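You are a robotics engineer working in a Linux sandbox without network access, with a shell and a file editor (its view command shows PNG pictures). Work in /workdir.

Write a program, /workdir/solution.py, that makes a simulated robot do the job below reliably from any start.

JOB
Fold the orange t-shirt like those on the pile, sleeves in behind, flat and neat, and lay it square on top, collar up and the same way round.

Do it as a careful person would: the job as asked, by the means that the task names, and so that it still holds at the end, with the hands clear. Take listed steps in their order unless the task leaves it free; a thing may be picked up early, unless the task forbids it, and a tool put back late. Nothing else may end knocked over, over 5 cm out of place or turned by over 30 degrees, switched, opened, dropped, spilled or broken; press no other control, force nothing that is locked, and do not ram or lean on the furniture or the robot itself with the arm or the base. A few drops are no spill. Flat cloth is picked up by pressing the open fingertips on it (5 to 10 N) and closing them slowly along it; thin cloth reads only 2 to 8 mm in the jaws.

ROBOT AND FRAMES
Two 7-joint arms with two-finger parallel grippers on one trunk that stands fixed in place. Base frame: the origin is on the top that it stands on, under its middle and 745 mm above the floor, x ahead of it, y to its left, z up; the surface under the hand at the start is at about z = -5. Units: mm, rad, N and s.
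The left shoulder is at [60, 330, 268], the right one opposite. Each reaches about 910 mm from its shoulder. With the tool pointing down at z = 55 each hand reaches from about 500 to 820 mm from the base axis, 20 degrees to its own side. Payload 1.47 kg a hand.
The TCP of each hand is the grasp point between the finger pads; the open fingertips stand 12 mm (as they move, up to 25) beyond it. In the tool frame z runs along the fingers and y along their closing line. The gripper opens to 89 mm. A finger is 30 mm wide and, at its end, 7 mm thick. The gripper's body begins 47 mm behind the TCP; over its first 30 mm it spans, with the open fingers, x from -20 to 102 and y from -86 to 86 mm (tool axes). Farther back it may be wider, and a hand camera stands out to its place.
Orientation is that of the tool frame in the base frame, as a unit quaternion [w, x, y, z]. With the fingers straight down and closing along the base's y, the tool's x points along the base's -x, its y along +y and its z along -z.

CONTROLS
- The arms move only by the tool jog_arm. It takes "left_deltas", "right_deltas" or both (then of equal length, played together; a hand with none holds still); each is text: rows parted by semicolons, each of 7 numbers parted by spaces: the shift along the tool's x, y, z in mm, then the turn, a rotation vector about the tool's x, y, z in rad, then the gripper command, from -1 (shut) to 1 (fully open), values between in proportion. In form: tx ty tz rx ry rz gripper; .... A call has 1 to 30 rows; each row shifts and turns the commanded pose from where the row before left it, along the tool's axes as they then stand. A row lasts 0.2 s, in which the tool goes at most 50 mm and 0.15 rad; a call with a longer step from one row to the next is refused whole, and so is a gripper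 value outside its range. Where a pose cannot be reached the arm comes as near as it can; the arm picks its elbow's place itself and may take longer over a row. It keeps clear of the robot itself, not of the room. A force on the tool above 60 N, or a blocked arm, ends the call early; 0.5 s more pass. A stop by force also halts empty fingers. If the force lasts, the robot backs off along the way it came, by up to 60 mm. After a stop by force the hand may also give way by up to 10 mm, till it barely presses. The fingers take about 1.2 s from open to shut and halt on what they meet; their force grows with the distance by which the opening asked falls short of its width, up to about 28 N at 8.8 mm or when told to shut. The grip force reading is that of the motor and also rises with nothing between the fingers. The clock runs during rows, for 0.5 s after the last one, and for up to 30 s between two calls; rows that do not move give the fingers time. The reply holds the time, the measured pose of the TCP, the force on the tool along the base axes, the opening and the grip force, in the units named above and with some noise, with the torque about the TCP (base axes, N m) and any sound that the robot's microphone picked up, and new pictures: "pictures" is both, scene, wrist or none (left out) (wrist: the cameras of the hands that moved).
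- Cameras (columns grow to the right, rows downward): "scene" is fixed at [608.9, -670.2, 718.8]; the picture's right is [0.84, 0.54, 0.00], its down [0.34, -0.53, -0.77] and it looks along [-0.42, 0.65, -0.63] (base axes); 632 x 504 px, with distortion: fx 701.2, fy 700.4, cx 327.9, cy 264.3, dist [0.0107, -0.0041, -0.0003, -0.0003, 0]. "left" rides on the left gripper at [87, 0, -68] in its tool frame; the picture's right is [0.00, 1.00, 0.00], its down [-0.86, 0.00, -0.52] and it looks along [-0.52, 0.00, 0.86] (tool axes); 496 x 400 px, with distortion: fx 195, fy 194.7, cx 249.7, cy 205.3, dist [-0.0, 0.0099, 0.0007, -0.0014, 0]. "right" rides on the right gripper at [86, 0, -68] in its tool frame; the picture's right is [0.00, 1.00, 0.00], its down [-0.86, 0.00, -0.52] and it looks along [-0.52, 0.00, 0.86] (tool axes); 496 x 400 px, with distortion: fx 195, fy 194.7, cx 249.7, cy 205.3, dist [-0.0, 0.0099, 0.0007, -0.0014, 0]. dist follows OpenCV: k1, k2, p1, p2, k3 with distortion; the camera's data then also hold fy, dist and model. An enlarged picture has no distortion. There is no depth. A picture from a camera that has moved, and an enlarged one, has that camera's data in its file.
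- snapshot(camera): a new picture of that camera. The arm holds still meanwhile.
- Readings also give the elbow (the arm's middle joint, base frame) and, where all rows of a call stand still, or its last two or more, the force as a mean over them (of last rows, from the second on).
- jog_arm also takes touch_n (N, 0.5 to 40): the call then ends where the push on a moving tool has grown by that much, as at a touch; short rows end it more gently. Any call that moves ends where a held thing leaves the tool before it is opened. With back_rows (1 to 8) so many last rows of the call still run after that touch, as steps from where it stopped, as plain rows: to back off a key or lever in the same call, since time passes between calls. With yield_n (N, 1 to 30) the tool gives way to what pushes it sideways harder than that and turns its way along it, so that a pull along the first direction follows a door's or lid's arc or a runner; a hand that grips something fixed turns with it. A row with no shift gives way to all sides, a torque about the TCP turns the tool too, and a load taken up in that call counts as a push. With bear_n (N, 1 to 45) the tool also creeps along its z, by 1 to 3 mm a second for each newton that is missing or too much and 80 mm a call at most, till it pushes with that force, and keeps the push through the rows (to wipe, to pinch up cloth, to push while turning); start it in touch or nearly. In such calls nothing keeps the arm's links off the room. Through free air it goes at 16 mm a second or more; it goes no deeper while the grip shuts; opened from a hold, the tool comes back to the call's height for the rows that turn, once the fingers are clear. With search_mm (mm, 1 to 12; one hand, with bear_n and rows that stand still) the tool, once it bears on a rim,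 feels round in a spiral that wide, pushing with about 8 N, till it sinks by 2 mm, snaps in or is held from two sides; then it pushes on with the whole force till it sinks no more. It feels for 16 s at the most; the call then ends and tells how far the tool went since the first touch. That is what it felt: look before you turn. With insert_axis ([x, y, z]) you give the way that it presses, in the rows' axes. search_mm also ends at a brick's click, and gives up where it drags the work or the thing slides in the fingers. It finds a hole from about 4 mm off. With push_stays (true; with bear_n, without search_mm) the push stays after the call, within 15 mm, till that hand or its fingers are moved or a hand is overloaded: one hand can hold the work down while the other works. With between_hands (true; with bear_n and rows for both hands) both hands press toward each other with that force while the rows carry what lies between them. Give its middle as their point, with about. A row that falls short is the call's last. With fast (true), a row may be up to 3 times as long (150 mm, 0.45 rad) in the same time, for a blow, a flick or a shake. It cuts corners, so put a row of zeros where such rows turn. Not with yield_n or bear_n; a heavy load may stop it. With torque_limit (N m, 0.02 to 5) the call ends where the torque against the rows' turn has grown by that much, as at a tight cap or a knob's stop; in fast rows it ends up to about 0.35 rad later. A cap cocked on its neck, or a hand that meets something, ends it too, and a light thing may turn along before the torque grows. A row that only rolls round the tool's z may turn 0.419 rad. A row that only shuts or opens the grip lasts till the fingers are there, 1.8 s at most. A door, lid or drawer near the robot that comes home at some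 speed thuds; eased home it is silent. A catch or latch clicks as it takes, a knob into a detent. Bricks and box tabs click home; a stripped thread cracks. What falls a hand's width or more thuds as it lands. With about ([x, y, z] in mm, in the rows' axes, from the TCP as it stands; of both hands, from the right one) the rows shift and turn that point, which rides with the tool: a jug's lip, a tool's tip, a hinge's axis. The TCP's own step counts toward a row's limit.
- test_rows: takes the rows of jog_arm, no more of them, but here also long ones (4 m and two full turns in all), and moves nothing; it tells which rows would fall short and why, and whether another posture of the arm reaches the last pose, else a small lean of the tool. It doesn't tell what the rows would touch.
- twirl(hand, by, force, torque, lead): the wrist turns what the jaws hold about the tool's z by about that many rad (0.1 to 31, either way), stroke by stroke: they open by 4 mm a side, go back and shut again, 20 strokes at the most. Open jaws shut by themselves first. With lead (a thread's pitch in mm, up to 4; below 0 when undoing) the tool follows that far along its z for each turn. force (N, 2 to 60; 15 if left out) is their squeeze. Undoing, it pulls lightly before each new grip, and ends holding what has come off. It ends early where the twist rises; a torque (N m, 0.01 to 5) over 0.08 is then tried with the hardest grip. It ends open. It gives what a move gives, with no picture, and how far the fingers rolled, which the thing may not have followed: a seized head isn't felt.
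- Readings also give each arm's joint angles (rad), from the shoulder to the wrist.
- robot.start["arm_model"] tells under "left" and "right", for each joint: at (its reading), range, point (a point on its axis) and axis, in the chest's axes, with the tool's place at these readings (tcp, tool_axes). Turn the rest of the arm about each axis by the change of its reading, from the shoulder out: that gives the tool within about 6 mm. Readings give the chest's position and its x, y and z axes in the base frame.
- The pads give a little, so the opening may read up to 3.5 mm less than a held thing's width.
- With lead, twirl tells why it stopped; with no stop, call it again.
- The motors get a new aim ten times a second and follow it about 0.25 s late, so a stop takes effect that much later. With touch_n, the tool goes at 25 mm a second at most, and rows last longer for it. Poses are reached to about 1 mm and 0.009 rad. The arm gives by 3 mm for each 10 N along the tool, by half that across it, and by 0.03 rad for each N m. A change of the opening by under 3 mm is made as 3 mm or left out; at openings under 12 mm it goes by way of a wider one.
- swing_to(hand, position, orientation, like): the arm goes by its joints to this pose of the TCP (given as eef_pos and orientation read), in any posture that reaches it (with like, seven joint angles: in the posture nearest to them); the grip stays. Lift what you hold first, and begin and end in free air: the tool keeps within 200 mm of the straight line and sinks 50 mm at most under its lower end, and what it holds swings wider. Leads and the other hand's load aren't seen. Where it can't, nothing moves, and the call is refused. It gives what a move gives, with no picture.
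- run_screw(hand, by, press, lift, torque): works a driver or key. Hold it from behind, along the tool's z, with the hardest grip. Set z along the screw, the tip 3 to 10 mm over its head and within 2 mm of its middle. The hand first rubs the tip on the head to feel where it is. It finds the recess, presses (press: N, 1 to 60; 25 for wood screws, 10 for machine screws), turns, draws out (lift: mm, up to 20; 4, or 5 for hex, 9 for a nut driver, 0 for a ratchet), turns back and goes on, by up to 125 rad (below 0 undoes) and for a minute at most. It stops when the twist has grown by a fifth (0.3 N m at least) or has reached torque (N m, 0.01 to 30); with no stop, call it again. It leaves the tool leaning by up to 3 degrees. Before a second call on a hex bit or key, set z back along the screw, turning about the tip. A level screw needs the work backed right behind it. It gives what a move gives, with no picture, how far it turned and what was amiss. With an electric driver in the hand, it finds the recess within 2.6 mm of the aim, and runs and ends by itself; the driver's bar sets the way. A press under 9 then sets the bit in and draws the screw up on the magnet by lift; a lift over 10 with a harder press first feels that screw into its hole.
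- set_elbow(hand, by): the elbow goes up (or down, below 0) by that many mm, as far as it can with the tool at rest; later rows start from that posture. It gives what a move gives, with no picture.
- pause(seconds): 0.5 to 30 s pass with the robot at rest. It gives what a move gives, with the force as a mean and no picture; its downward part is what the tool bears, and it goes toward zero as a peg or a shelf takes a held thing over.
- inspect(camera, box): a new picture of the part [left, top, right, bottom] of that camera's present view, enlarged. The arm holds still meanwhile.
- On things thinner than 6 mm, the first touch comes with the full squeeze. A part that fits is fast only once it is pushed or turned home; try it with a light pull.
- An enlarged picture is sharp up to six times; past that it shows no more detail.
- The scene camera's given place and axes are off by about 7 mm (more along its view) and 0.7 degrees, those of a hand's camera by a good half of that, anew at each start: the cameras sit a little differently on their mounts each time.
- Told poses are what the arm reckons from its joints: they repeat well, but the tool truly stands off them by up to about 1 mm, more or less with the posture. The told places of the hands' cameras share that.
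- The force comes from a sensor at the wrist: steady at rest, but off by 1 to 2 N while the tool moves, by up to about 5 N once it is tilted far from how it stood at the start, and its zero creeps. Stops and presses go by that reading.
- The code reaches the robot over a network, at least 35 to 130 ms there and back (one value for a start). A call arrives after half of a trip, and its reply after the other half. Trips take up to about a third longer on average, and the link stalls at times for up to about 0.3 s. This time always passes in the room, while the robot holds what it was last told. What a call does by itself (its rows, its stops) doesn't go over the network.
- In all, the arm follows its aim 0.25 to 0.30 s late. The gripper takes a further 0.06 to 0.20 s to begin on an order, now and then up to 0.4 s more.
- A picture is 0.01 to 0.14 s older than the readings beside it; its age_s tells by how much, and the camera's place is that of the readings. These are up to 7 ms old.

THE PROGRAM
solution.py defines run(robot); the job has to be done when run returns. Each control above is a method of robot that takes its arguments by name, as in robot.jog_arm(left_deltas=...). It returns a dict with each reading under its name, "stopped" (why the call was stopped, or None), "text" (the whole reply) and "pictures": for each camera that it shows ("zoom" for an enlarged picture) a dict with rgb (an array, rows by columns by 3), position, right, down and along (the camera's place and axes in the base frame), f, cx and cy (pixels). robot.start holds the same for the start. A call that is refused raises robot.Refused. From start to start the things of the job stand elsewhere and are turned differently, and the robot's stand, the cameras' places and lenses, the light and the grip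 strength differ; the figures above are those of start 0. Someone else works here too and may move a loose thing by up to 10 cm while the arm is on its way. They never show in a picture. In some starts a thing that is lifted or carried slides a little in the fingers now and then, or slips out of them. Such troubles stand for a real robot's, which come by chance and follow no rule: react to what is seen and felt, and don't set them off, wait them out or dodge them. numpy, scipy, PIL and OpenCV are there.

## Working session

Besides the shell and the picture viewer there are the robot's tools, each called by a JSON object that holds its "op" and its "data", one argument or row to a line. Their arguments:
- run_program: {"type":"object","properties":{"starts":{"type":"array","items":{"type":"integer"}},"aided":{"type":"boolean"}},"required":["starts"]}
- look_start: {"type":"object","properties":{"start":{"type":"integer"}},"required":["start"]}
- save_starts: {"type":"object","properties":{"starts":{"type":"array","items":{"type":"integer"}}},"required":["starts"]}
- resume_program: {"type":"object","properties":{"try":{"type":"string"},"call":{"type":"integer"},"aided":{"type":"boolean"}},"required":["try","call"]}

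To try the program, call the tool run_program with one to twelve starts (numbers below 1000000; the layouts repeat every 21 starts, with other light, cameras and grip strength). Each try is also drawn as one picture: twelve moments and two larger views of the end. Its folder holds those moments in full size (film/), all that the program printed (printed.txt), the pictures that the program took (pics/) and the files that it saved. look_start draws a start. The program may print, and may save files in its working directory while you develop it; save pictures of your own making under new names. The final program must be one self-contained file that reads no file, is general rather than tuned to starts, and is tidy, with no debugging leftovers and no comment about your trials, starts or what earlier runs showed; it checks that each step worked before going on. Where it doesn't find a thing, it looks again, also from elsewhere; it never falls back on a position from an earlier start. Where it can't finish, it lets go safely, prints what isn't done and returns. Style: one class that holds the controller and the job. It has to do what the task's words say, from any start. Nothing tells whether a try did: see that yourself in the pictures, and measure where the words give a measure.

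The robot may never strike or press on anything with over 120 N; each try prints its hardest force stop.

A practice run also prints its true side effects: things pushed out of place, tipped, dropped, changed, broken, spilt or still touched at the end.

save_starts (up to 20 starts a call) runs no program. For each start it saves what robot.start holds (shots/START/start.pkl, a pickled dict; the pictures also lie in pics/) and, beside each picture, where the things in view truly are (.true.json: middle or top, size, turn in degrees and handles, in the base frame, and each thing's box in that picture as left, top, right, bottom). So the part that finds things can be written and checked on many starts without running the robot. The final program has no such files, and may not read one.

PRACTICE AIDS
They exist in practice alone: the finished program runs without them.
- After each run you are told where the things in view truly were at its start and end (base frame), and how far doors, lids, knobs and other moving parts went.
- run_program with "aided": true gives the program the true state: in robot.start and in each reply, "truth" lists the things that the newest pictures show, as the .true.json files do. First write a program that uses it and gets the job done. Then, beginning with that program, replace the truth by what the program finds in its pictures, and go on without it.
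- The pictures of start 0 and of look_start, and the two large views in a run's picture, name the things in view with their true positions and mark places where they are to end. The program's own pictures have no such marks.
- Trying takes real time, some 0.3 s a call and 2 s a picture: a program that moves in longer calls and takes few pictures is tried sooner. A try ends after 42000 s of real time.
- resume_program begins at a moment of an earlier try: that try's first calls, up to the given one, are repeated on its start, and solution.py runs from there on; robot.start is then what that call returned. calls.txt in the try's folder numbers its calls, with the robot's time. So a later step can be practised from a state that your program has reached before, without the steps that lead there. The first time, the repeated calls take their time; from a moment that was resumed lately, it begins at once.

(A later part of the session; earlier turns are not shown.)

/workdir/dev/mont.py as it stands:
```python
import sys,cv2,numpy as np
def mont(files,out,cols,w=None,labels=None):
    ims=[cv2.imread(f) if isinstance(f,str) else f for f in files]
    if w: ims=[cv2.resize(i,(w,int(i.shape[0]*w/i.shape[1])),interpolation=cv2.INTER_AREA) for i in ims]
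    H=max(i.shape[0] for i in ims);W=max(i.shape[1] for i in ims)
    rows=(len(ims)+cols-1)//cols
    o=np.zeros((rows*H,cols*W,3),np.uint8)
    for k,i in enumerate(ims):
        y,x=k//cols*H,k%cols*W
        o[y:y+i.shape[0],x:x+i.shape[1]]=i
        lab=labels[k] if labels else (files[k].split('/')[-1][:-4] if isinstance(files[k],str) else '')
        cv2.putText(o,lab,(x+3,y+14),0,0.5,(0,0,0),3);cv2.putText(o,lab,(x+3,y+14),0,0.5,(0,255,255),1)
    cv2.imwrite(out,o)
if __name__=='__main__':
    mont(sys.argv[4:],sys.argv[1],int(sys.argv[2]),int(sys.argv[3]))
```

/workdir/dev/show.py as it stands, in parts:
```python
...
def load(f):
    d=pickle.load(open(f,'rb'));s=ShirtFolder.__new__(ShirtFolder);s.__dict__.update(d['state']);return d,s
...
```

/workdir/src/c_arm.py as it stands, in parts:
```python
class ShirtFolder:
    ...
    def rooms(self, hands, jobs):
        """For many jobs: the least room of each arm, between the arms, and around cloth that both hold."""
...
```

```bash
cd /workdir && cat src/z_dev.py dev/exp.py dev/build.sh dev/fin.py dev/show.py dev/rows.py dev/dr.sh; cat dev/exp040.py; ls runs | tail -30
```

```text
import pickle, os, sys, time, glob, traceback, json
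class Tap:
    """counts and logs calls"""
    def __init__(s, robot):
        s.r = robot; s.start = robot.start; s.Refused = robot.Refused; s.n = 0; s.last = robot.start; s.t0 = time.time()
        s.out = open("log.txt", "w")
    def log(s, m): print(f"#{s.n} [{time.time()-s.t0:.0f}s t={s.last.get('t')}] {m}", file=s.out, flush=True)
    def __getattr__(s, name):
        def call(**kw):
            who = "<".join(f.name for f in traceback.extract_stack()[-2:-9:-1] if f.name not in ("command", "logged", "attempt"))[:40]
            s.n += 1
            try: r = getattr(s.r, name)(**kw)
            except s.Refused as e: s.log(f"REFUSED {name} {e}"); raise
            s.last = r
            if "left_joint angles" in r:
                f = lambda v: " ".join(f"{x:.0f}" for x in v)
                sh = [x[x.find("("):] for x in r["text"].split("\n") if "out of reach" in x]
                s.log(f"  {who} {'STOP '+r['stopped'] if r['stopped'] else ''} " + " | ".join(f"{f(r[h+'_eef_pos'])} o={r[h+'_opening']} F={f(r[h+'_contact_force'])} q={' '.join(f'{x:.1f}' for x in r[h+'_joint angles'])}" for h in NAMES) + (f" SHORT {sh}" if sh else ""))
            return r
        return call
def tstr(r):
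    for t in r.get("truth", []):
        if t["name"].startswith("orange"):
            return f"own={np.array(t['own_corners']).astype(int).tolist()} neck={np.array(t['neck']).astype(int).tolist()} open={t['lies_open']} top={t['top_z']}"
class Dev(ShirtFolder):
    k = 0
    def look(s, places, height=4.0, *a, **kw):
        out = super().look(places, height, *a, **kw); r = s.robot.last
        name = next(f.name for f in traceback.extract_stack()[-2::-1] if f.name not in ("see_shirt", "look"))
        s.k += 1; hand = min(HANDS, key=lambda h: norm(s.read_pose(h)[0] - r["pictures"]["zoom"]["position"]))
        pickle.dump(dict(pic=r["pictures"]["zoom"], truth=r.get("truth"), hand=hand, places=places, height=height, n=s.robot.n, t=r.get("t"),
                         state={k: v for k, v in s.__dict__.items() if k not in ("robot", "lens")}), open(f"{s.k:02d}_{name}.pkl", "wb"))
        s.robot.log(f"LOOK {s.k:02d}_{name} z={s.table_z:.1f} {tstr(r)}")
        return out
    def reach_for(s, plan):
        s.robot.log(f"HOLD room={plan[1]:.0f} cost={plan[0]:.0f} " + " ".join(f"{h}:{np.round(v[0,:2]).tolist()} yaw={v[0,3]:.1f} tilt={norm(v[0,4:6]):.2f},{norm(v[-1,4:6]):.2f} j3={v[0,7]:.1f}" for h, v in plan[2].items()))
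        return super().reach_for(plan)
    def site(s, *a):
        t0 = time.time(); out = super().site(*a); s.lastsite = out[1]
        s.robot.log(f"SITE {sys._getframe(1).f_code.co_name} cost={out[0]:.0f} {out[1].round(2)} {time.time()-t0:.0f}s"); return out
    def swing(s, hand, w):
        t = s.robot.last.get("t"); ok = super().swing(hand, w); d = np.abs(s.read(hand, "joint angles") - s.posture(hand, w)).max()
        if ok and d > 0.1: s.robot.log(f"POSTURE off by {d:.2f} wanted {s.posture(hand, w).round(1)}")
        return ok
    def command(s, control, **kw):
        try: super().command(control, **kw)
        finally:
            B = [s.body(h, s.read(h, "joint angles"), s.state[h][6]) for h in HANDS]; r = [B[0][1], B[1][1], room_between(B[0][0], B[1][0])]
            if min(r) < 0: s.robot.log(f"TIGHT {np.round(r)}")
    def lies_as(s, folds):
        shape = s.shape(folds); ok = super().lies_as(folds); body = shape[np.abs(shape[:, 1]) < HEM[1] + 3]
        frame = fit_points(body, s.shirt, s.frame + np.r_[centroid(s.shirt) - to_base(s.frame, centroid(shape)), 0])
        s.robot.log(f"LIES {folds} {ok} miss={-depth_in(s.shirt, to_base(frame, body)).min():.0f} sur={-depth_in(shape, to_frame(frame, s.shirt)).min():.0f} up={s.face_up} {frame.round(2)}")
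        return ok
    def attempt(s, step, *a):
        def logged(*a):
            try: step(*a)
            except RuntimeError as e: s.robot.log(f"TROUBLE {step.__name__}: {e}"); raise
        logged.__name__ = step.__name__
        if time.time() - s.robot.t0 > LIMIT: raise TimeoutError("dev limit")
        return super().attempt(logged, *a)
LIMIT = 4200
def run(robot):
    tap = Tap(robot); n = int(os.getcwd().split("start")[-1])
    try:
        if robot.start["t"] == 0: s = Exp(tap); s.vary(n); s.do_job()
        else:
            d = pickle.load(open(glob.glob(f"/workdir/runs/{RESUME[n]}*.pkl")[0], "rb"))
            s = Exp.__new__(Exp); s.__dict__.update(d["state"]); s.robot = tap; tap.n = d["n"]
            s.lens = [pickle.load(open("/workdir/shots/0/start.pkl", "rb"))["pictures"][h] for h in NAMES]
            s.resumed(n)
    except Exception as e:
        tap.log("FAILED " + traceback.format_exc()); print("failed:", repr(e)[:150])
RESUME = {}
ROUNDS = 1
class Exp(Dev):
    def vary(s, n): pass
#!/bin/bash
cd /workdir; cat src/[a-y]_*.py src/z_dev.py dev/exp.py > solution.py; python3 -m py_compile solution.py; rm -rf __pycache__
"""final views in the pile's true frame"""
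import sys;sys.path.insert(0,'/workdir/dev')
from show import *
def fin(f,size=400):
    n=int(re.findall(r'start(\d+)',f)[0]);b=BLUE[n%21];fr=np.r_[b[:2],np.radians(b[3]+90)]
    im,px,d,s=top(f,size,170,fr[2],fr[:2],55)
    cv2.polylines(im,[px(to_base(fr,box((114.5,94.5))))],True,(255,255,255),1)
    for t in d['truth'] or []:
        if t['name'].startswith('orange'): cv2.putText(im,f"th {t['top_z']-b[2]-10.5:.0f} {t.get('size')}",(100,size-8),0,.5,(0,0,0),1)
    return im
if __name__=='__main__':
    F=files(sys.argv[1]);mont([fin(f) for f in F]+[cv2.resize(cv2.imread(g),(400,320)) for g in sys.argv[2:]],'/workdir/dev/m.png',5,labels=[f.split('/')[-2][:4]+label(f) for f in F]+[g[5:] for g in sys.argv[2:]])
"""python3 dev/show.py 'glob' cols size : top-down views of saved looks"""
import sys;sys.path.insert(0,'/workdir/dev')
from lib import *
import re
def load(f):
    d=pickle.load(open(f,'rb'));s=ShirtFolder.__new__(ShirtFolder);s.__dict__.update(d['state']);return d,s
def top(f,size=380,half=None,ang=0,centre=None,height=None):
    d,s=load(f);pl=d['places'];c=(pl.min(0)+pl.max(0))/2 if centre is None else centre
    half=half or np.abs(pl-c).max()+40
    ax=np.linspace(half,-half,size);P=c+turned(mesh(ax,ax),ang)
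    cam=camera_of(d['pic'],s.mount[d['hand']])
    px=pixels_of(d['pic'],(at_height(P,s.table_z+(d['height'] if height is None else height))-cam[0])@cam[1].T).astype(np.float32)
    im=cv2.remap(np.ascontiguousarray(d['pic']['rgb'][...,::-1]),px,None,cv2.INTER_LINEAR)
    def topx(p): return ((half-turned(np.asarray(p,float)-c,-ang))[:,::-1]*(size-1)/2/half).round().astype(np.int32)
    cv2.line(im,(5,size-5),(5+int(100*size/2/half),size-5),(255,0,0),2)
    return im,topx,d,s
def files(pat):
    return sorted(sum((glob.glob('/workdir/runs/'+p+'*.pkl') for p in pat.split(',')),[]),key=lambda f:[int(x) for x in re.findall(r'\d+',f)])
def label(f): return re.sub(r'.*start(\d+)/(.*).pkl',r'\1 \2',f)
if __name__=='__main__':
    F=files(sys.argv[1]);size=int(sys.argv[3]);half=float(sys.argv[4]) if len(sys.argv)>4 else None
    mont([top(f,size,half)[0] for f in F],'/workdir/dev/m.png',int(sys.argv[2]),labels=[label(f) for f in F])
"""python3 dev/rows.py RUN size half names [starts]: one row per start"""
import sys;sys.path.insert(0,'/workdir/dev')
from show import *
run,size,half,names=sys.argv[1],int(sys.argv[2]),float(sys.argv[3]) or None,sys.argv[4].split(',')
R=[]
for n in sys.argv[5:] or sorted((d.split('start')[-1] for d in glob.glob(f'/workdir/runs/{run}_start*')),key=int):
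    F=files(','.join(f'{run}_start{n}/*{x}' for x in names))
    if F: R.append(F)
w=max(map(len,R));ims=[];L=[]
for F in R:
    ims+=[top(f,size,half)[0] for f in F]+[np.zeros((size,size,3),np.uint8)]*(w-len(F));L+=[label(f) for f in F]+['']*(w-len(F))
mont(ims,'/workdir/dev/m.png',w*max(1,2000//(w*size)),labels=L)
cd /workdir; dev/build.sh; python3 dev/dry.py $@ 2>&1 | grep -v "^Done" | uniq | cut -c1-220 | tail -60; cd /tmp/mock; for i in ${@:-$(seq 0 19)}; do grep -H "WHY.*=" start$i/log.txt | sed 's/.log.txt.*WHY//' | head -4; done
RESUME = {4: "023_start4/09", 30: "024_start30/11", 21: "023_start21/09", 25: "024_start25/05", 9: "024_start9/05", 51: "024_start51/05"}
RUN = int(os.getcwd().split("/")[-1][:3]) if "runs" in os.getcwd() else int(os.environ.get("RUN", 0))
def scoop(edge, out, yaw, tilt, widest=62, deep=14):
    track = []
    for share in np.linspace(0, 1, 8):
        o = widest + (20 - widest) * share
        short = 55 - np.sqrt(55 ** 2 - (o / 2 - 8.6) ** 2)
        inward = -10 + (10 + deep) * share + o / 2 * np.cos(tilt) + short * np.sin(tilt)
        height = max((o / 2 + 6) * np.sin(tilt), 9 - o / 2 * np.sin(tilt)) - short * np.cos(tilt)
        track.append(way(edge - inward * out, height, yaw, -tilt * out, o))
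    return track + [np.r_[track[-1][:6], 0]]
def tow(packet, goal, top, edge, front, back, tilt=.35, h=125, drag=25, stroke=False, shift=0, deep=22, widest=56):
    out = toward(edge); yaw = edge + QUARTER; o = np.array([shift, 0])
    sc = np.array(scoop(o + front * out, out, yaw, tilt, widest, deep))
    arc = np.array([way(o + (front - deep - z * z / 190) * out, z + 8, yaw, -tilt * out) for z in h * np.array([.15, .4, .7, 1])])
    goal = np.r_[goal[:2], wrap(goal[2], packet[2])]
    un = sc[::-1]
    if stroke: un = np.array([sc[-1] + way(d * out, z, 0, opening=op) for d, z, op in ((0, 3, 0), (0, 3, 26), (50, 5, 26))])
    down = np.vstack([arc[-1] - way(70 * out, top, 0), arc[::-1], un, raised(un[-1], 90)]); down[:, 2] += top + 3
    down[:5, :2] -= drag * out
    return np.vstack([placed(packet, np.vstack([sc, arc])), placed(goal, down)])
class Exp(Dev):
    def resumed(s, n):
        packet, half = fit_box(s.shirt, {4: .9, 30: .9, 21: -.95}[n])
        edge, goal, top, kw = PLAN[RUN]
        goal = s.pile if goal is None else np.array(goal, float); top = top * s.pile_height
        pts = turned(to_frame(packet, s.shirt), -edge); mid = pts[np.abs(pts[:, 1]) < 15, 0]
        t0 = tow(packet, goal, top, edge, mid.max(), -mid.min(), **kw)
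        room, tr = s.assign([t0]); (h, t), = tr.items(); t[:, 4:6] = t0[:, 4:6]; s.robot.log(f"{room} {h} {mid.max()} {mid.min()} {packet} {half}")
        s.approach(tr, 100); s.move({h: [raised(t[0], 45), *t[:14]]})
        s.move({h: t[14:]}, step=30)
        for pat in (0, 1):
            if pat:
                rows = [way(p, z, edge + QUARTER + QUARTER, opening=op) for p, op in (((0, -20), 60), ((0, -50), 60), ((0, -80), 60)) for z in (50, 8, 50)]
                rows = placed(packet, rows); rows[:, 2] += top
                _, tr = s.assign([rows]); s.approach(tr, 100); s.move(tr, step=25)
            outline, _ = s.see_shirt(to_base(goal, box(s.pile_half + 20)), top + 14)
            packet, half = fit_box(outline, goal[2]); s.robot.log(f"RESULT {to_frame(goal, packet[:2]).round()} {np.degrees(packet[2] - goal[2]):.1f} {half.round()}")
            if RUN != 37: break
G = (400, -100, 0)
PLAN = {37: (-QUARTER, G, 0, {}), 38: (-QUARTER, G, 0, dict(tilt=.55)), 39: (-QUARTER, G, 0, dict(stroke=True)), 40: (-QUARTER, G, 0, dict(tilt=0, stroke=True))}
042_start0
042_start4
043_start126
043_start127
043_start128
043_start129
043_start130
043_start132
043_start133
043_start134
043_start135
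043_start137
043_start139
043_start143
044_start30
044_start9
045_start147
045_start148
045_start150
045_start151
045_start152
045_start153
045_start154
045_start156
045_start157
045_start159
045_start161
045_start165
piles.pkl
rooms.pkl
```

```bash
cd /workdir && python3 dev/rows.py 045 330 0 turn_over,fold,stack 147 150 152 156 157 165; ls runs/045_start147 runs/045_start147/film; cat runs/045_start147/printed.txt
```

```text
runs/045_start147:
01_see_pile.pkl
02_spread.pkl
03_trail_out.pkl
04_free_hem.pkl
05_turn_over.pkl
06_fold.pkl
07_fold.pkl
08_fold.pkl
09_see_pile.pkl
10_stack.pkl
calls.txt
film
film.png
log.txt
pics
printed.txt
solution.py

runs/045_start147/film:
00_0s.png
01_15s.png
02_39s.png
03_76s.png
04_101s.png
05_125s.png
06_142s.png
07_200s.png
08_226s.png
09_254s.png
10_302s.png
11_336s.png
Done: the orange shirt lies folded on the pile.
```

View /workdir/dev/m.png

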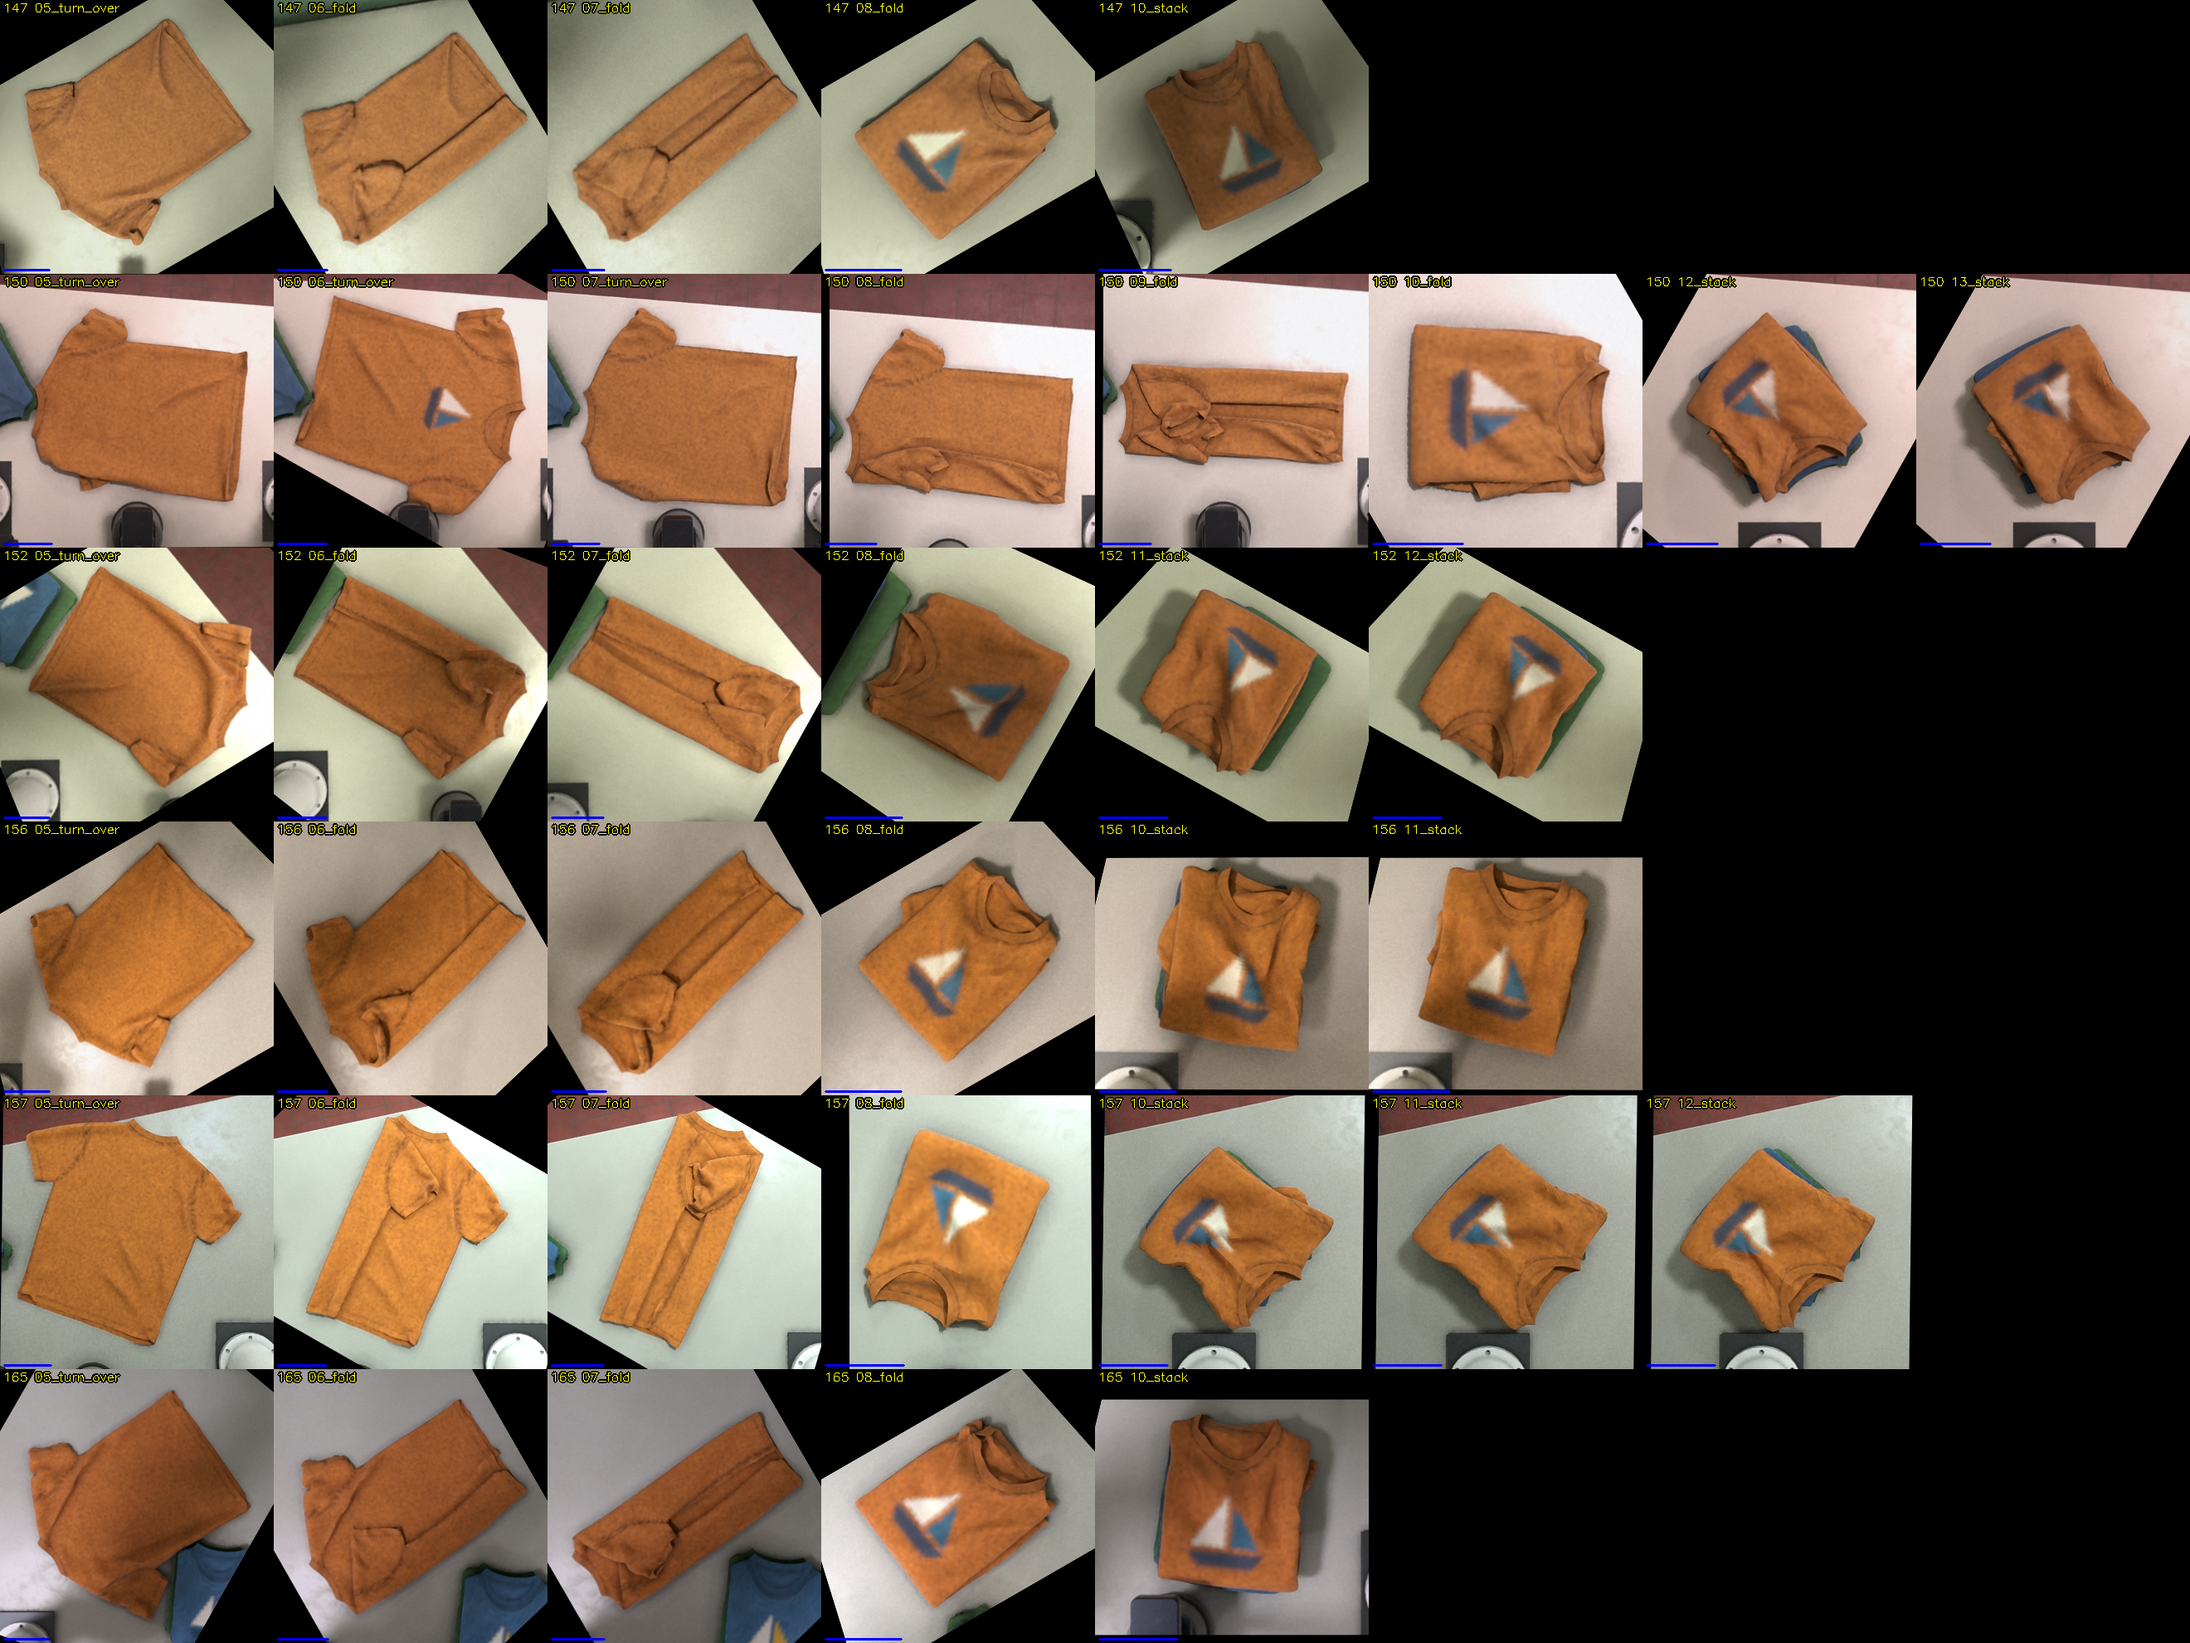

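```bash
cd /workdir && python3 -c "
import pickle,json
for f in ['08_fold','10_stack']:
    d=pickle.load(open('runs/045_start147/'+f+'.pkl','rb'))
    print(d['n'])
    for t in d['truth']: print(json.dumps(t))
"; cat dev/lib.py dev/base.py; grep -h "LOOK" runs/045_start{147,156,157,165,151,153}/log.txt | cut -c1-60; python3 -c "
import pickle
r=pickle.load(open('runs/rooms.pkl','rb'))
print(type(r), r[0].keys() if hasattr(r[0],'keys') else r[0])"
```

```text
93
{"name": "orange t-shirt", "centre": [460.0, -112.0, 10.0], "corners": [[331.0, -94.0, 15.0], [469.0, -245.0, 11.0], [590.0, -140.0, 12.0], [463.0, 18.0, 15.0]], "top_z": 34.0, "own_corners": [[507.0, -168.0, 3.0], [492.0, -184.0, 10.0], [511.0, -103.0, 23.0], [499.0, -165.0, 15.0]], "lies_open": 0.26, "neck": [523.0, -206.0, -3.0]}
103
{"name": "orange t-shirt", "centre": [237.0, -519.0, 51.0], "corners": [[113.0, -475.0, 58.0], [192.0, -641.0, 48.0], [367.0, -553.0, 58.0], [292.0, -395.0, 46.0]], "top_z": 79.0, "own_corners": [[302.0, -478.0, 44.0], [315.0, -518.0, 52.0], [239.0, -465.0, 62.0], [300.0, -495.0, 53.0]], "lies_open": 0.26, "neck": [338.0, -489.0, 39.0]}
import sys,glob,pickle,time,json;sys.path.insert(0,'/workdir/dev')
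from mont import mont
import numpy as np,cv2
exec("".join(open(f).read() for f in sorted(glob.glob('/workdir/src/[a-y]_*.py'))))
np.set_printoptions(precision=2,suppress=True,linewidth=170)
def survey(i): return pickle.load(open(glob.glob(f'/workdir/runs/02[01]_start{i}/survey.pkl')[0],'rb'))
class R0:
    class Refused(Exception): pass
    def __init__(s,st): s.start=st
BLUE={0:(241,-515,27,-67),1:(278,181,30,96),2:(429,-591,22,-36),3:(309,326,31,117),4:(256,-481,23,-92),5:(474,326,30,53),6:(487,-557,27,-73),7:(462,403,30,84),8:(317,396,26,100),9:(277,-471,30,-102),10:(300,305,24,130),11:(349,539,29,96),12:(238,121,28,92),13:(351,439,22,99),14:(394,403,24,75),15:(443,-270,31,-24),16:(62,-570,25,-103),17:(369,-346,23,-97),18:(178,-85,22,-98),19:(286,157,27,116)}
import time, pickle
import numpy as np, cv2
from scipy.spatial.transform import Rotation as Rot
HANDS=("left","right")
def tool(yaw, pitch=0.0):
    """tool x points along yaw (camera on that side); pitch>0 swings the fingers toward tool x"""
    c,s=np.cos(yaw),np.sin(yaw)
    R=np.array([[c,s,0],[s,-c,0],[0,0,-1.]])
    return R@Rot.from_rotvec([0,pitch,0]).as_matrix()
class Base:
    def __init__(s,robot):
        s.r=robot; s.last=robot.start; s.t0=time.time()
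        s.grip={h:(1.0 if s.last[h+"_opening"]>60 else -1.0) for h in HANDS}
        s.n=0
    def pose(s,h):
        q=s.last[h+"_orientation"]
        return np.array(s.last[h+"_eef_pos"],float),Rot.from_quat([q[1],q[2],q[3],q[0]]).as_matrix()
    def log(s,m):
        l=s.last
        print(f"[{time.time()-s.t0:.0f}s t={l['t']}] {m} stop={l['stopped']} L={l['left_eef_pos']} o={l['left_opening']} F={l['left_contact_force']} R={l['right_eef_pos']} o={l['right_opening']} F={l['right_contact_force']}",flush=True)
    def call(s,name,**kw):
        r=getattr(s.r,name)(**kw)
        if "left_eef_pos" in r: s.last=r
        return r
    def play(s,paths,**kw):
        """paths: hand -> list of (pos,R,grip), one per row"""
        n=len(next(iter(paths.values())))
        for a in range(0,n,30):
            args={}
            for h,path in paths.items():
                p,R=s.pose(h) if a==0 else path[a-1][:2]
                rows=[]
                for q,Q,g in path[a:a+30]:
                    rows.append(" ".join(f"{v:.4f}" for v in [*(R.T@(q-p)),*Rot.from_matrix(R.T@Q).as_rotvec(),g]))
                    p,R=q,Q; s.grip[h]=g
                args[h+"_deltas"]=";".join(rows)
            r=s.call("jog_arm",**args,**kw)
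            if r["stopped"]: break
        return r
    def move(s,step=48,turn=0.145,**kw):
        """left=[(pos,R,grip),...] waypoints; None keeps"""
        ways={h:kw.pop(h) for h in HANDS if h in kw}
        ways={h:(w if isinstance(w,list) else [w]) for h,w in ways.items()}
        cur={h:(*s.pose(h),s.grip[h]) for h in ways}
        paths={h:[] for h in ways}
        for k in range(len(next(iter(ways.values())))):
            nxt={};n=1
            for h in ways:
                w=tuple(ways[h][k])+(None,None,None)
                p,R,g=[c if v is None else v for v,c in zip(w,cur[h])]
                nxt[h]=(np.array(p,float),R,g)
                n=max(n,np.linalg.norm(nxt[h][0]-cur[h][0])/step,Rot.from_matrix(cur[h][1].T@R).magnitude()/turn)
            n=int(np.ceil(n))
            for h in ways:
                (p0,R0,g0),(p1,R1,g1)=cur[h],nxt[h]
                rv=Rot.from_matrix(R0.T@R1).as_rotvec()
                for i in range(1,n+1):
                    f=i/n
                    paths[h].append((p0+f*(p1-p0),R0@Rot.from_rotvec(f*rv).as_matrix(),g1))
            cur=nxt
        return s.play(paths,**kw)
    def save(s,name,r):
        pickle.dump(r,open(f"{name}.pkl","wb"))

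class Kin:
    def __init__(s,model,chest):
        s.at=np.array(model["at"]); s.rng=np.array(model["range"])
        s.pt=np.array(model["point"])+chest; s.ax=np.array(model["axis"]); s.ax/=np.linalg.norm(s.ax,axis=1)[:,None]
        s.tcp=np.array(model["tcp"])+chest; s.R=np.array(model["tool_axes"]).T
    def fk(s,q):
        R=np.eye(3);t=np.zeros(3);P=[];A=[]
        for i in range(7):
            P.append(R@s.pt[i]+t);A.append(R@s.ax[i])
            Q=cv2.Rodrigues(s.ax[i]*(q[i]-s.at[i]))[0]
            t=t+R@(s.pt[i]-Q@s.pt[i]);R=R@Q
        return R@s.tcp+t,R@s.R,np.array(P),np.array(A)
    def ik(s,p,R,q=None,w=0.0):
        p=np.array(p,float)
        az=np.arctan2(p[1]-s.pt[0][1],p[0]-s.pt[0][0])
        yaw=np.arctan2(R[1,0],R[0,0])
        sg=np.sign(s.ax[0][2])
        if q is None: q=np.array([sg*az,-0.2,0,1.9,0,1.3,sg*((az-yaw+np.pi)%(2*np.pi)-np.pi)])
        q=np.array(q,float)
        for it in range(60):
            p0,R0,P,A=s.fk(q)
            e=np.r_[(p-p0)/300,cv2.Rodrigues(R@R0.T)[0].ravel()]
            if np.abs(e).max()<1e-3: break
            J=np.vstack([np.cross(A,p0-P).T/300,A.T]);J[:,2]*=w
            d=J.T@np.linalg.solve(J@J.T+1e-3*np.eye(6),e)
            q=np.clip(q+d*min(1,0.4/np.abs(d).max()),s.rng[:,0]+0.05,s.rng[:,1]-0.05)
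        return q,np.abs(e).max()
def quat(R):
    q=Rot.from_matrix(R).as_quat(); return [float(q[3]),*map(float,q[:3])]
def swing(b,h,p,R):
    k=b.kin[h]; q,e=k.ik(p,R)
    return b.call("swing_to",hand=h,position=[float(v) for v in p],orientation=quat(R),like=[float(v) for v in q])
def project(pic,P):
    P=np.asarray(P,float)-pic["position"]
    z=P@pic["along"]; zz=np.maximum(z,1e-3)
    x=P@pic["right"]/zz;y=P@pic["down"]/zz
    if "dist" in pic:
        k1,k2,p1,p2,k3=pic["dist"];r=np.minimum(x*x+y*y,4)
        g=1+r*(k1+r*(k2+r*k3))
        x,y=x*g+2*p1*x*y+p2*(r+2*x*x),y*g+p1*(r+2*y*y)+2*p2*x*y
    return np.stack([np.where(z>1,pic["f"]*x+pic["cx"],-1e4),pic.get("fy",pic["f"])*y+pic["cy"]],-1)
def ortho(pic,z,x0=-150,x1=900,y0=-900,y1=900,res=2):
    X,Y=np.meshgrid(np.arange(x1,x0,-res),np.arange(y1,y0,-res),indexing="ij")
    uv=project(pic,np.stack([X,Y,X*0+z],-1)).astype(np.float32)
    return cv2.remap(pic["rgb"],uv[...,0],uv[...,1],cv2.INTER_LINEAR)
def mk(robot):
    b=Base(robot)
    s=robot.start if "arm_model" in robot.start else pickle.load(open('/workdir/shots/0/start.pkl','rb'))
    b.kin={h:Kin(s["arm_model"][h],np.array(s["chest position"])) for h in HANDS}
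    return b
def truth(r):
    for t in r.get("truth",[]):
        if t["name"].startswith("orange"): return t
def tstr(r):
    t=truth(r)
    return None if t is None else f"own={np.array(t['own_corners']).astype(int).tolist()} neck={np.array(t['neck']).astype(int).tolist()} open={t['lies_open']} top={t['top_z']}"
def aim(pos,target,up=(0,0,1)):
    """tool pose whose camera at pos looks at target; picture's top toward up"""
    a=np.array(target,float)-pos;a/=np.linalg.norm(a)
    d=-(np.array(up,float)-a*(a@up));d/=np.linalg.norm(d)
    r=np.cross(d,a)
    C=np.array([[0,1,0],[-0.857,0,-0.515],[-0.515,0,0.857]])
    R=np.array([r,d,a]).T@C
    U,_,V=np.linalg.svd(R);R=U@V
    return np.array(pos,float)-R@[87,0,-68],R
def _log(s,m):
    l=s.last
    f=lambda v:" ".join(f"{x:.0f}" for x in v)
    sh=[x for x in l["text"].split("\n") if "out of reach" in x]
    s.lines=getattr(s,"lines",None) or open("log.txt","w")
    print(f"[{time.time()-s.t0:.0f}s t={l['t']}] {m} {l['stopped'] or ''} L={f(l['left_eef_pos'])} o={l['left_opening']} F={l['left_contact_force']} R={f(l['right_eef_pos'])} o={l['right_opening']} F={l['right_contact_force']} {sh or ''}",file=s.lines,flush=True)
Base.log=_log
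def gv(mm): return mm/44.5-1
def wrap(a,c=0.0,p=np.pi): return (a-c+p/2)%p-p/2+c
def pinch(b,z0,spots,op=44,force=6,high=110,tag="pinch"):
    """spots: hand->(xy,yaw)"""
    b.move(**{h:[([*p,z0+high],tool(y),gv(op)),([*p,z0+38],)] for h,(p,y) in spots.items()})
    b.move(**{h:[(None,None,gv(op))]*3+[(None,None,-1)] for h in spots},bear_n=force); b.log(tag)
def top(b,h,c,z0,name,half=330,H=560):
    p,R=aim([c[0],c[1],H],[c[0]-90,c[1],0],up=(1,0,0))
    o="left" if h=="right" else "right"
    sg=1 if h=="left" else -1
    b.move(**{h:(p,R,1),o:([330,-sg*420,330],tool(0),1)})
    pic=b.call("snapshot",camera=h)
    uv=project(pic["pictures"][h],[[c[0]+i*half*.85,c[1]+j*half,z0] for i in(-1,1) for j in(-1,1)])
    box=np.r_[np.maximum(uv.min(0),0),np.minimum(uv.max(0),[495,399])].astype(int).tolist()
    r=b.call("inspect",camera=h,box=box); r["z0"]=z0;r["wide"]=pic; b.save(name,r)
    b.log(name+" "+str(tstr(pic)))
    return r
HANDBALLS=np.array([[0,0,0,25],[0,45,-45,40],[0,-45,-45,40],[0,0,-100,62],[88,0,-80,32],[0,0,-165,55]],float)
def balls(k,q):
    p,R,P,A=k.fk(q)
    out=[np.c_[p+HANDBALLS[:,:3]@R.T,HANDBALLS[:,3]]]
    for a,b,r in((P[1],P[3],70),(P[3],P[5],62),(P[5],p-R[:,2]*200,58)):
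        f=np.linspace(0,1,5)[:,None];out.append(np.c_[a+f*(b-a),np.full(5,r)])
    return np.vstack(out)
def gap(a,b): return (np.linalg.norm(a[:,None,:3]-b[None,:,:3],axis=2)-a[:,None,3]-b[None,:,3]).min()
def lean(h,p,yaw,a):
    """fingers swung outward from the shoulder by a"""
    d=np.array([p[0]-60,p[1]-(330 if h=="left" else -330),0.]);d/=np.linalg.norm(d)
    return Rot.from_rotvec(np.cross(d,[0,0,1])*a).as_matrix()@tool(yaw)
_play=Base.play
def play(s,paths,**kw):
    r=_play(s,paths,**kw)
    if "out of reach" in r["text"] or (r["stopped"] and "touch_n" not in kw):
        s.log("ABORT"); raise SystemExit
    return r
Base.play=play
#18 [53s t=None] LOOK 01_see_pile z=-5.1 own=[[271, -169, -3
#21 [338s t=None] LOOK 02_spread z=-5.1 own=[[271, -169, -3]
#30 [711s t=None] LOOK 03_trail_out z=-5.1 own=[[356, -89, -
#43 [991s t=None] LOOK 04_free_hem z=-5.1 own=[[591, 99, 0],
#56 [1277s t=None] LOOK 05_turn_over z=-5.1 own=[[634, -98, 
#70 [1502s t=None] LOOK 06_fold z=-5.1 own=[[630, -102, 4], 
#81 [1639s t=None] LOOK 07_fold z=-5.1 own=[[520, -181, 7], 
#93 [1859s t=None] LOOK 08_fold z=-5.1 own=[[507, -168, 3], 
#95 [1862s t=None] LOOK 09_see_pile z=-5.1 own=[[507, -168, 
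#103 [2193s t=None] LOOK 10_stack z=-5.1 own=[[302, -478, 44
#18 [57s t=None] LOOK 01_see_pile z=-1.8 own=[[258, -7, 0], 
#20 [349s t=None] LOOK 02_spread z=-1.8 own=[[258, -7, 0], [
#31 [747s t=None] LOOK 03_trail_out z=-1.8 own=[[414, 80, 0]
#42 [1128s t=None] LOOK 04_free_hem z=-1.8 own=[[351, 202, 8
#54 [1451s t=None] LOOK 05_turn_over z=-1.8 own=[[633, -38, 
#67 [1675s t=None] LOOK 06_fold z=-1.8 own=[[631, -33, 3], [
#78 [1813s t=None] LOOK 07_fold z=-1.8 own=[[523, -132, 11],
#90 [2027s t=None] LOOK 08_fold z=-1.8 own=[[509, -119, 8], 
#92 [2030s t=None] LOOK 09_see_pile z=-1.8 own=[[509, -119, 
#100 [2339s t=None] LOOK 10_stack z=-1.8 own=[[341, -472, 50
#108 [2582s t=None] LOOK 11_stack z=-1.8 own=[[343, -464, 51
#20 [54s t=None] LOOK 01_see_pile z=-8.1 own=[[287, -199, -6
#23 [291s t=None] LOOK 02_spread z=-8.1 own=[[287, -199, -6]
#33 [718s t=None] LOOK 03_trail_out z=-8.1 own=[[346, -23, -
#44 [1042s t=None] LOOK 04_free_hem z=-8.1 own=[[517, 82, 0]
#58 [1460s t=None] LOOK 05_turn_over z=-8.1 own=[[103, -132,
#68 [1589s t=None] LOOK 06_fold z=-8.1 own=[[103, -121, 15],
#79 [1712s t=None] LOOK 07_fold z=-8.1 own=[[150, 9, 3], [16
#90 [2002s t=None] LOOK 08_fold z=-8.1 own=[[171, 3, 3], [18
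#93 [2006s t=None] LOOK 09_see_pile z=-8.1 own=[[171, 3, 3],
#101 [2326s t=None] LOOK 10_stack z=-8.1 own=[[285, 210, 43]
#110 [2579s t=None] LOOK 11_stack z=-8.1 own=[[289, 207, 44]
#118 [2789s t=None] LOOK 12_stack z=-8.1 own=[[284, 219, 43]
#17 [54s t=None] LOOK 01_see_pile z=-10.0 own=[[311, 272, -8
#19 [315s t=None] LOOK 02_spread z=-10.0 own=[[311, 272, -8]
#30 [756s t=None] LOOK 03_trail_out z=-10.0 own=[[458, 17, -
#42 [1035s t=None] LOOK 04_free_hem z=-10.0 own=[[385, 430, 
#55 [1336s t=None] LOOK 05_turn_over z=-10.0 own=[[628, -2, 
#66 [1467s t=None] LOOK 06_fold z=-10.0 own=[[631, -4, -6], 
#77 [1606s t=None] LOOK 07_fold z=-10.0 own=[[500, -90, -1],
#89 [1886s t=None] LOOK 08_fold z=-10.0 own=[[488, -80, -1],
#93 [1891s t=None] LOOK 09_see_pile z=-10.0 own=[[488, -80, 
#104 [2167s t=None] LOOK 10_stack z=-10.0 own=[[269, -94, 42
#18 [56s t=None] LOOK 01_see_pile z=-7.9 own=[[285, -113, -7
#20 [331s t=None] LOOK 02_spread z=-7.9 own=[[285, -113, -7]
#30 [737s t=None] LOOK 03_trail_out z=-7.9 own=[[284, -41, -
#42 [1076s t=None] LOOK 04_free_hem z=-7.9 own=[[170, -64, 5
#54 [1434s t=None] LOOK 05_turn_over z=-7.9 own=[[352, 175, 
#65 [1569s t=None] LOOK 06_fold z=-7.9 own=[[351, 178, -2], 
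#76 [1721s t=None] LOOK 07_fold z=-7.9 own=[[489, 105, 3], [
#88 [1926s t=None] LOOK 08_fold z=-7.9 own=[[465, 95, 1], [5
#91 [1930s t=None] LOOK 09_see_pile z=-7.9 own=[[465, 95, 1]
#99 [2245s t=None] LOOK 10_stack z=-7.9 own=[[324, -451, 44]
#108 [2490s t=None] LOOK 11_stack z=-7.9 own=[[327, -449, 42
#117 [2681s t=None] LOOK 12_stack z=-7.9 own=[[324, -479, 42
#18 [55s t=None] LOOK 01_see_pile z=-4.8 own=[[217, -134, -3
#20 [302s t=None] LOOK 02_spread z=-4.8 own=[[217, -134, -3]
#30 [791s t=None] LOOK 03_trail_out z=-4.8 own=[[370, -26, -
#41 [1088s t=None] LOOK 04_free_hem z=-4.8 own=[[178, 7, 7],
#53 [1415s t=None] LOOK 05_turn_over z=-4.8 own=[[614, -68, 
#64 [1630s t=None] LOOK 06_fold z=-4.8 own=[[616, -73, -1], 
#75 [1751s t=None] LOOK 07_fold z=-4.8 own=[[577, -221, 9], 
#86 [2044s t=None] LOOK 08_fold z=-4.8 own=[[555, -217, 4], 
#88 [2047s t=None] LOOK 09_see_pile z=-4.8 own=[[555, -217, 
#96 [2327s t=None] LOOK 10_stack z=-4.8 own=[[531, -463, 45]
<class 'dict'> dict_keys(['reading', 'shoulder', 'lens', 'mount', 'white', 'table_z', 'edges', 'walls', 'pile', 'pile_half', 'pile_height', 'state', 'heap'])
```

View /workdir/runs/045_start147/film.png

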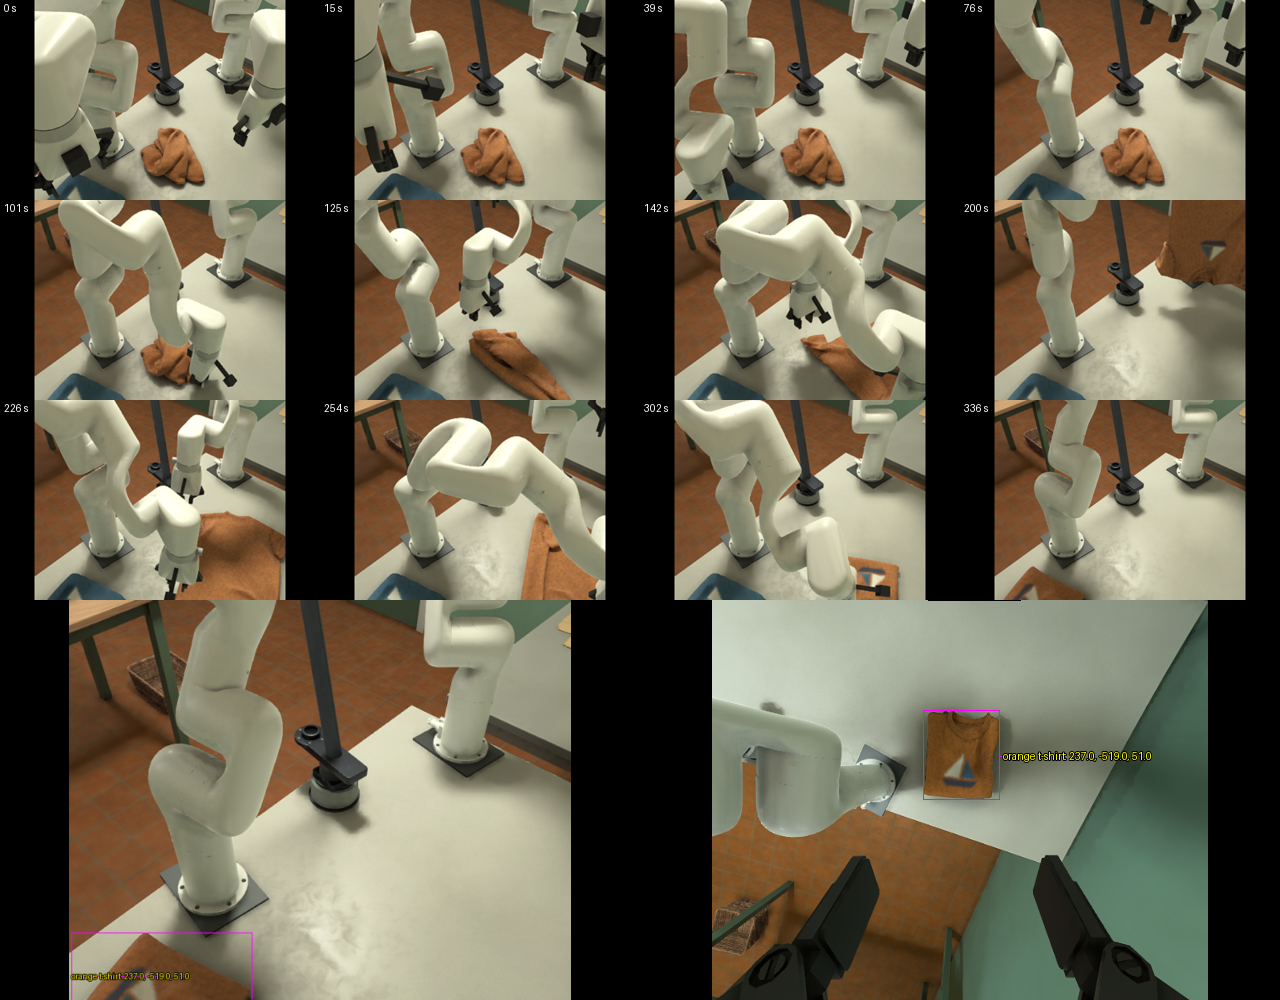

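```bash
cd /workdir && for d in runs/0{29,30,31,32,33,34,35,36,37,38,39,40,41}_*; do echo $d $(ls $d | grep pkl); done; sed -n '/^RESUME/,$p' runs/036_*/solution.py | head -80
```

```text
runs/029_start4 10_resumed.pkl
runs/030_start9
runs/031_start4 10_resumed.pkl
runs/032_start4 10_resumed.pkl
runs/033_start4 10_resumed.pkl
runs/034_start4 10_resumed.pkl
runs/035_start4 10_resumed.pkl 11_resumed.pkl
runs/036_start9 06_brush.pkl 07_brush.pkl 08_brush.pkl
runs/037_start4 10_resumed.pkl 11_resumed.pkl
runs/038_start4 10_resumed.pkl
runs/039_start4 10_resumed.pkl
runs/040_start4 10_resumed.pkl 11_resumed.pkl
runs/041_start0 coll.pkl
runs/041_start4 coll.pkl
RESUME = {4: "023_start4/09", 30: "024_start30/11", 21: "023_start21/09", 25: "024_start25/05", 9: "024_start9/05", 51: "024_start51/05"}
RUN = int(os.getcwd().split("/")[-1][:3]) if "runs" in os.getcwd() else int(os.environ.get("RUN", 0))
def scoop(edge, out, yaw, tilt, widest=62, deep=14):
    track = []
    for share in np.linspace(0, 1, 8):
        o = widest + (20 - widest) * share
        short = 55 - np.sqrt(55 ** 2 - (o / 2 - 8.6) ** 2)
        inward = -10 + (10 + deep) * share + o / 2 * np.cos(tilt) + short * np.sin(tilt)
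        height = max((o / 2 + 6) * np.sin(tilt), 9 - o / 2 * np.sin(tilt)) - short * np.cos(tilt)
        track.append(way(edge - inward * out, height, yaw, -tilt * out, o))
    return track + [np.r_[track[-1][:6], 0]]
def tow(packet, goal, top, edge, front, back, tilt, h, pull=120, push=120, steer=True, shift=0):
    out = toward(edge); yaw = edge + QUARTER; o = shift * toward(yaw)
    sc = np.array(scoop(o + front * out, out, yaw, tilt, 56, 22))
    arc = np.array([way(o + (front - 22 - z * z / 240) * out, z + 8, yaw, -tilt * out) for z in h * np.array([.35, .7, 1])])
    goal = np.r_[goal[:2], wrap(goal[2], packet[2])]
    sh = np.linspace(0, 1, 13)[:, None]
    blend = np.hstack([(1 - sh) ** 3, 3 * sh * (1 - sh) ** 2, 3 * sh ** 2 * (1 - sh), sh ** 3])
    tail = blend @ [to_base(packet, -back * out), to_base(packet, (pull - back) * out), to_base(goal, -(back + push + 70) * out), to_base(goal, -(back + 70) * out)]
    ang = wrap(heading(np.gradient(tail, axis=0)) - edge, packet[2]) if steer else np.linspace(packet[2], goal[2], 13)
    ang[[0, -1]] = packet[2], goal[2]
    mid = np.vstack([placed(np.r_[p + back * toward(a + edge), a], arc[-1:]) for p, a in zip(tail, ang)])
    down = np.vstack([arc[::-1], sc[::-1], raised(sc[0], 90)]); down[:, 2] += top + 3
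    return np.vstack([placed(packet, np.vstack([sc, arc])), mid[1:], placed(goal, down)])
class Exp(Dev):
    def resumed(s, n):
        if n in (25, 9, 51): return s.brush(n)
        packet, half = fit_box(s.shirt, {4: .9, 30: .9, 21: -.95}[n])
        for edge, goal, top, h, kw in PLAN[RUN]:
            goal = s.pile if goal is None else np.array(goal, float); top = top * s.pile_height
            pts = turned(to_frame(packet, s.shirt), -edge); mid = pts[np.abs(pts[:, 1]) < 15, 0]
            t = tow(packet, goal, top, edge, mid.max(), -mid.min(), .35, h, **kw)
            room, tr = s.assign([t]); (h, t), = tr.items(); s.robot.log(f"{room} {h} {norm(t[0,4:6])} {mid.max()} {mid.min()} {packet} {half}")
            s.approach(tr, 100); s.move({h: [raised(t[0], 45), *t[:18]]}, pictures="both")
            s.move({h: t[18:24]}, pictures="both"); s.move({h: t[24:25]}, step=30, pictures="wrist")
            s.move({h: t[25:]}, step=30)
            outline, _ = s.see_shirt(to_base(goal, box(s.pile_half + 20)), top + 14)
            packet, half = fit_box(outline, goal[2]); s.robot.log(f"RESULT {to_frame(goal, packet[:2]).round()} {np.degrees(packet[2] - goal[2]):.1f} {half.round()}")
    def brush(s, n):
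        hem = np.array([497, 193, -2.17]); shirt, gap = fit_outline(SHIRT, s.shirt, hem)
        for hs in ((8, 5), (3, 3)):
            for side, z in zip((1, -1), hs):
                room, tr = s.assign([placed(shirt, [way((330, 105 * side), z, 0), way((295, 265 * side), z, 0), way((290, 280 * side), 60, 0)])]); s.robot.log(f"room {room}")
                s.approach(tr, 100); s.move({h: [raised(t[0], 25), t[0]] for h, t in tr.items()}); s.move({h: t[1:] for h, t in tr.items()}, step=20)
            outline, _ = s.see_shirt(to_base(shirt, SHIRT)); shirt, gap = fit_outline(SHIRT, outline, shirt)
PLAN = {34: [(-QUARTER, None, 1, 100, {})],
        35: [(-QUARTER, (400, -100, 0), 0, 130, dict(steer=False, pull=0, push=0)), (QUARTER, (400, 100, -.8), 0, 100, dict(steer=False, pull=0, push=0))]}
```

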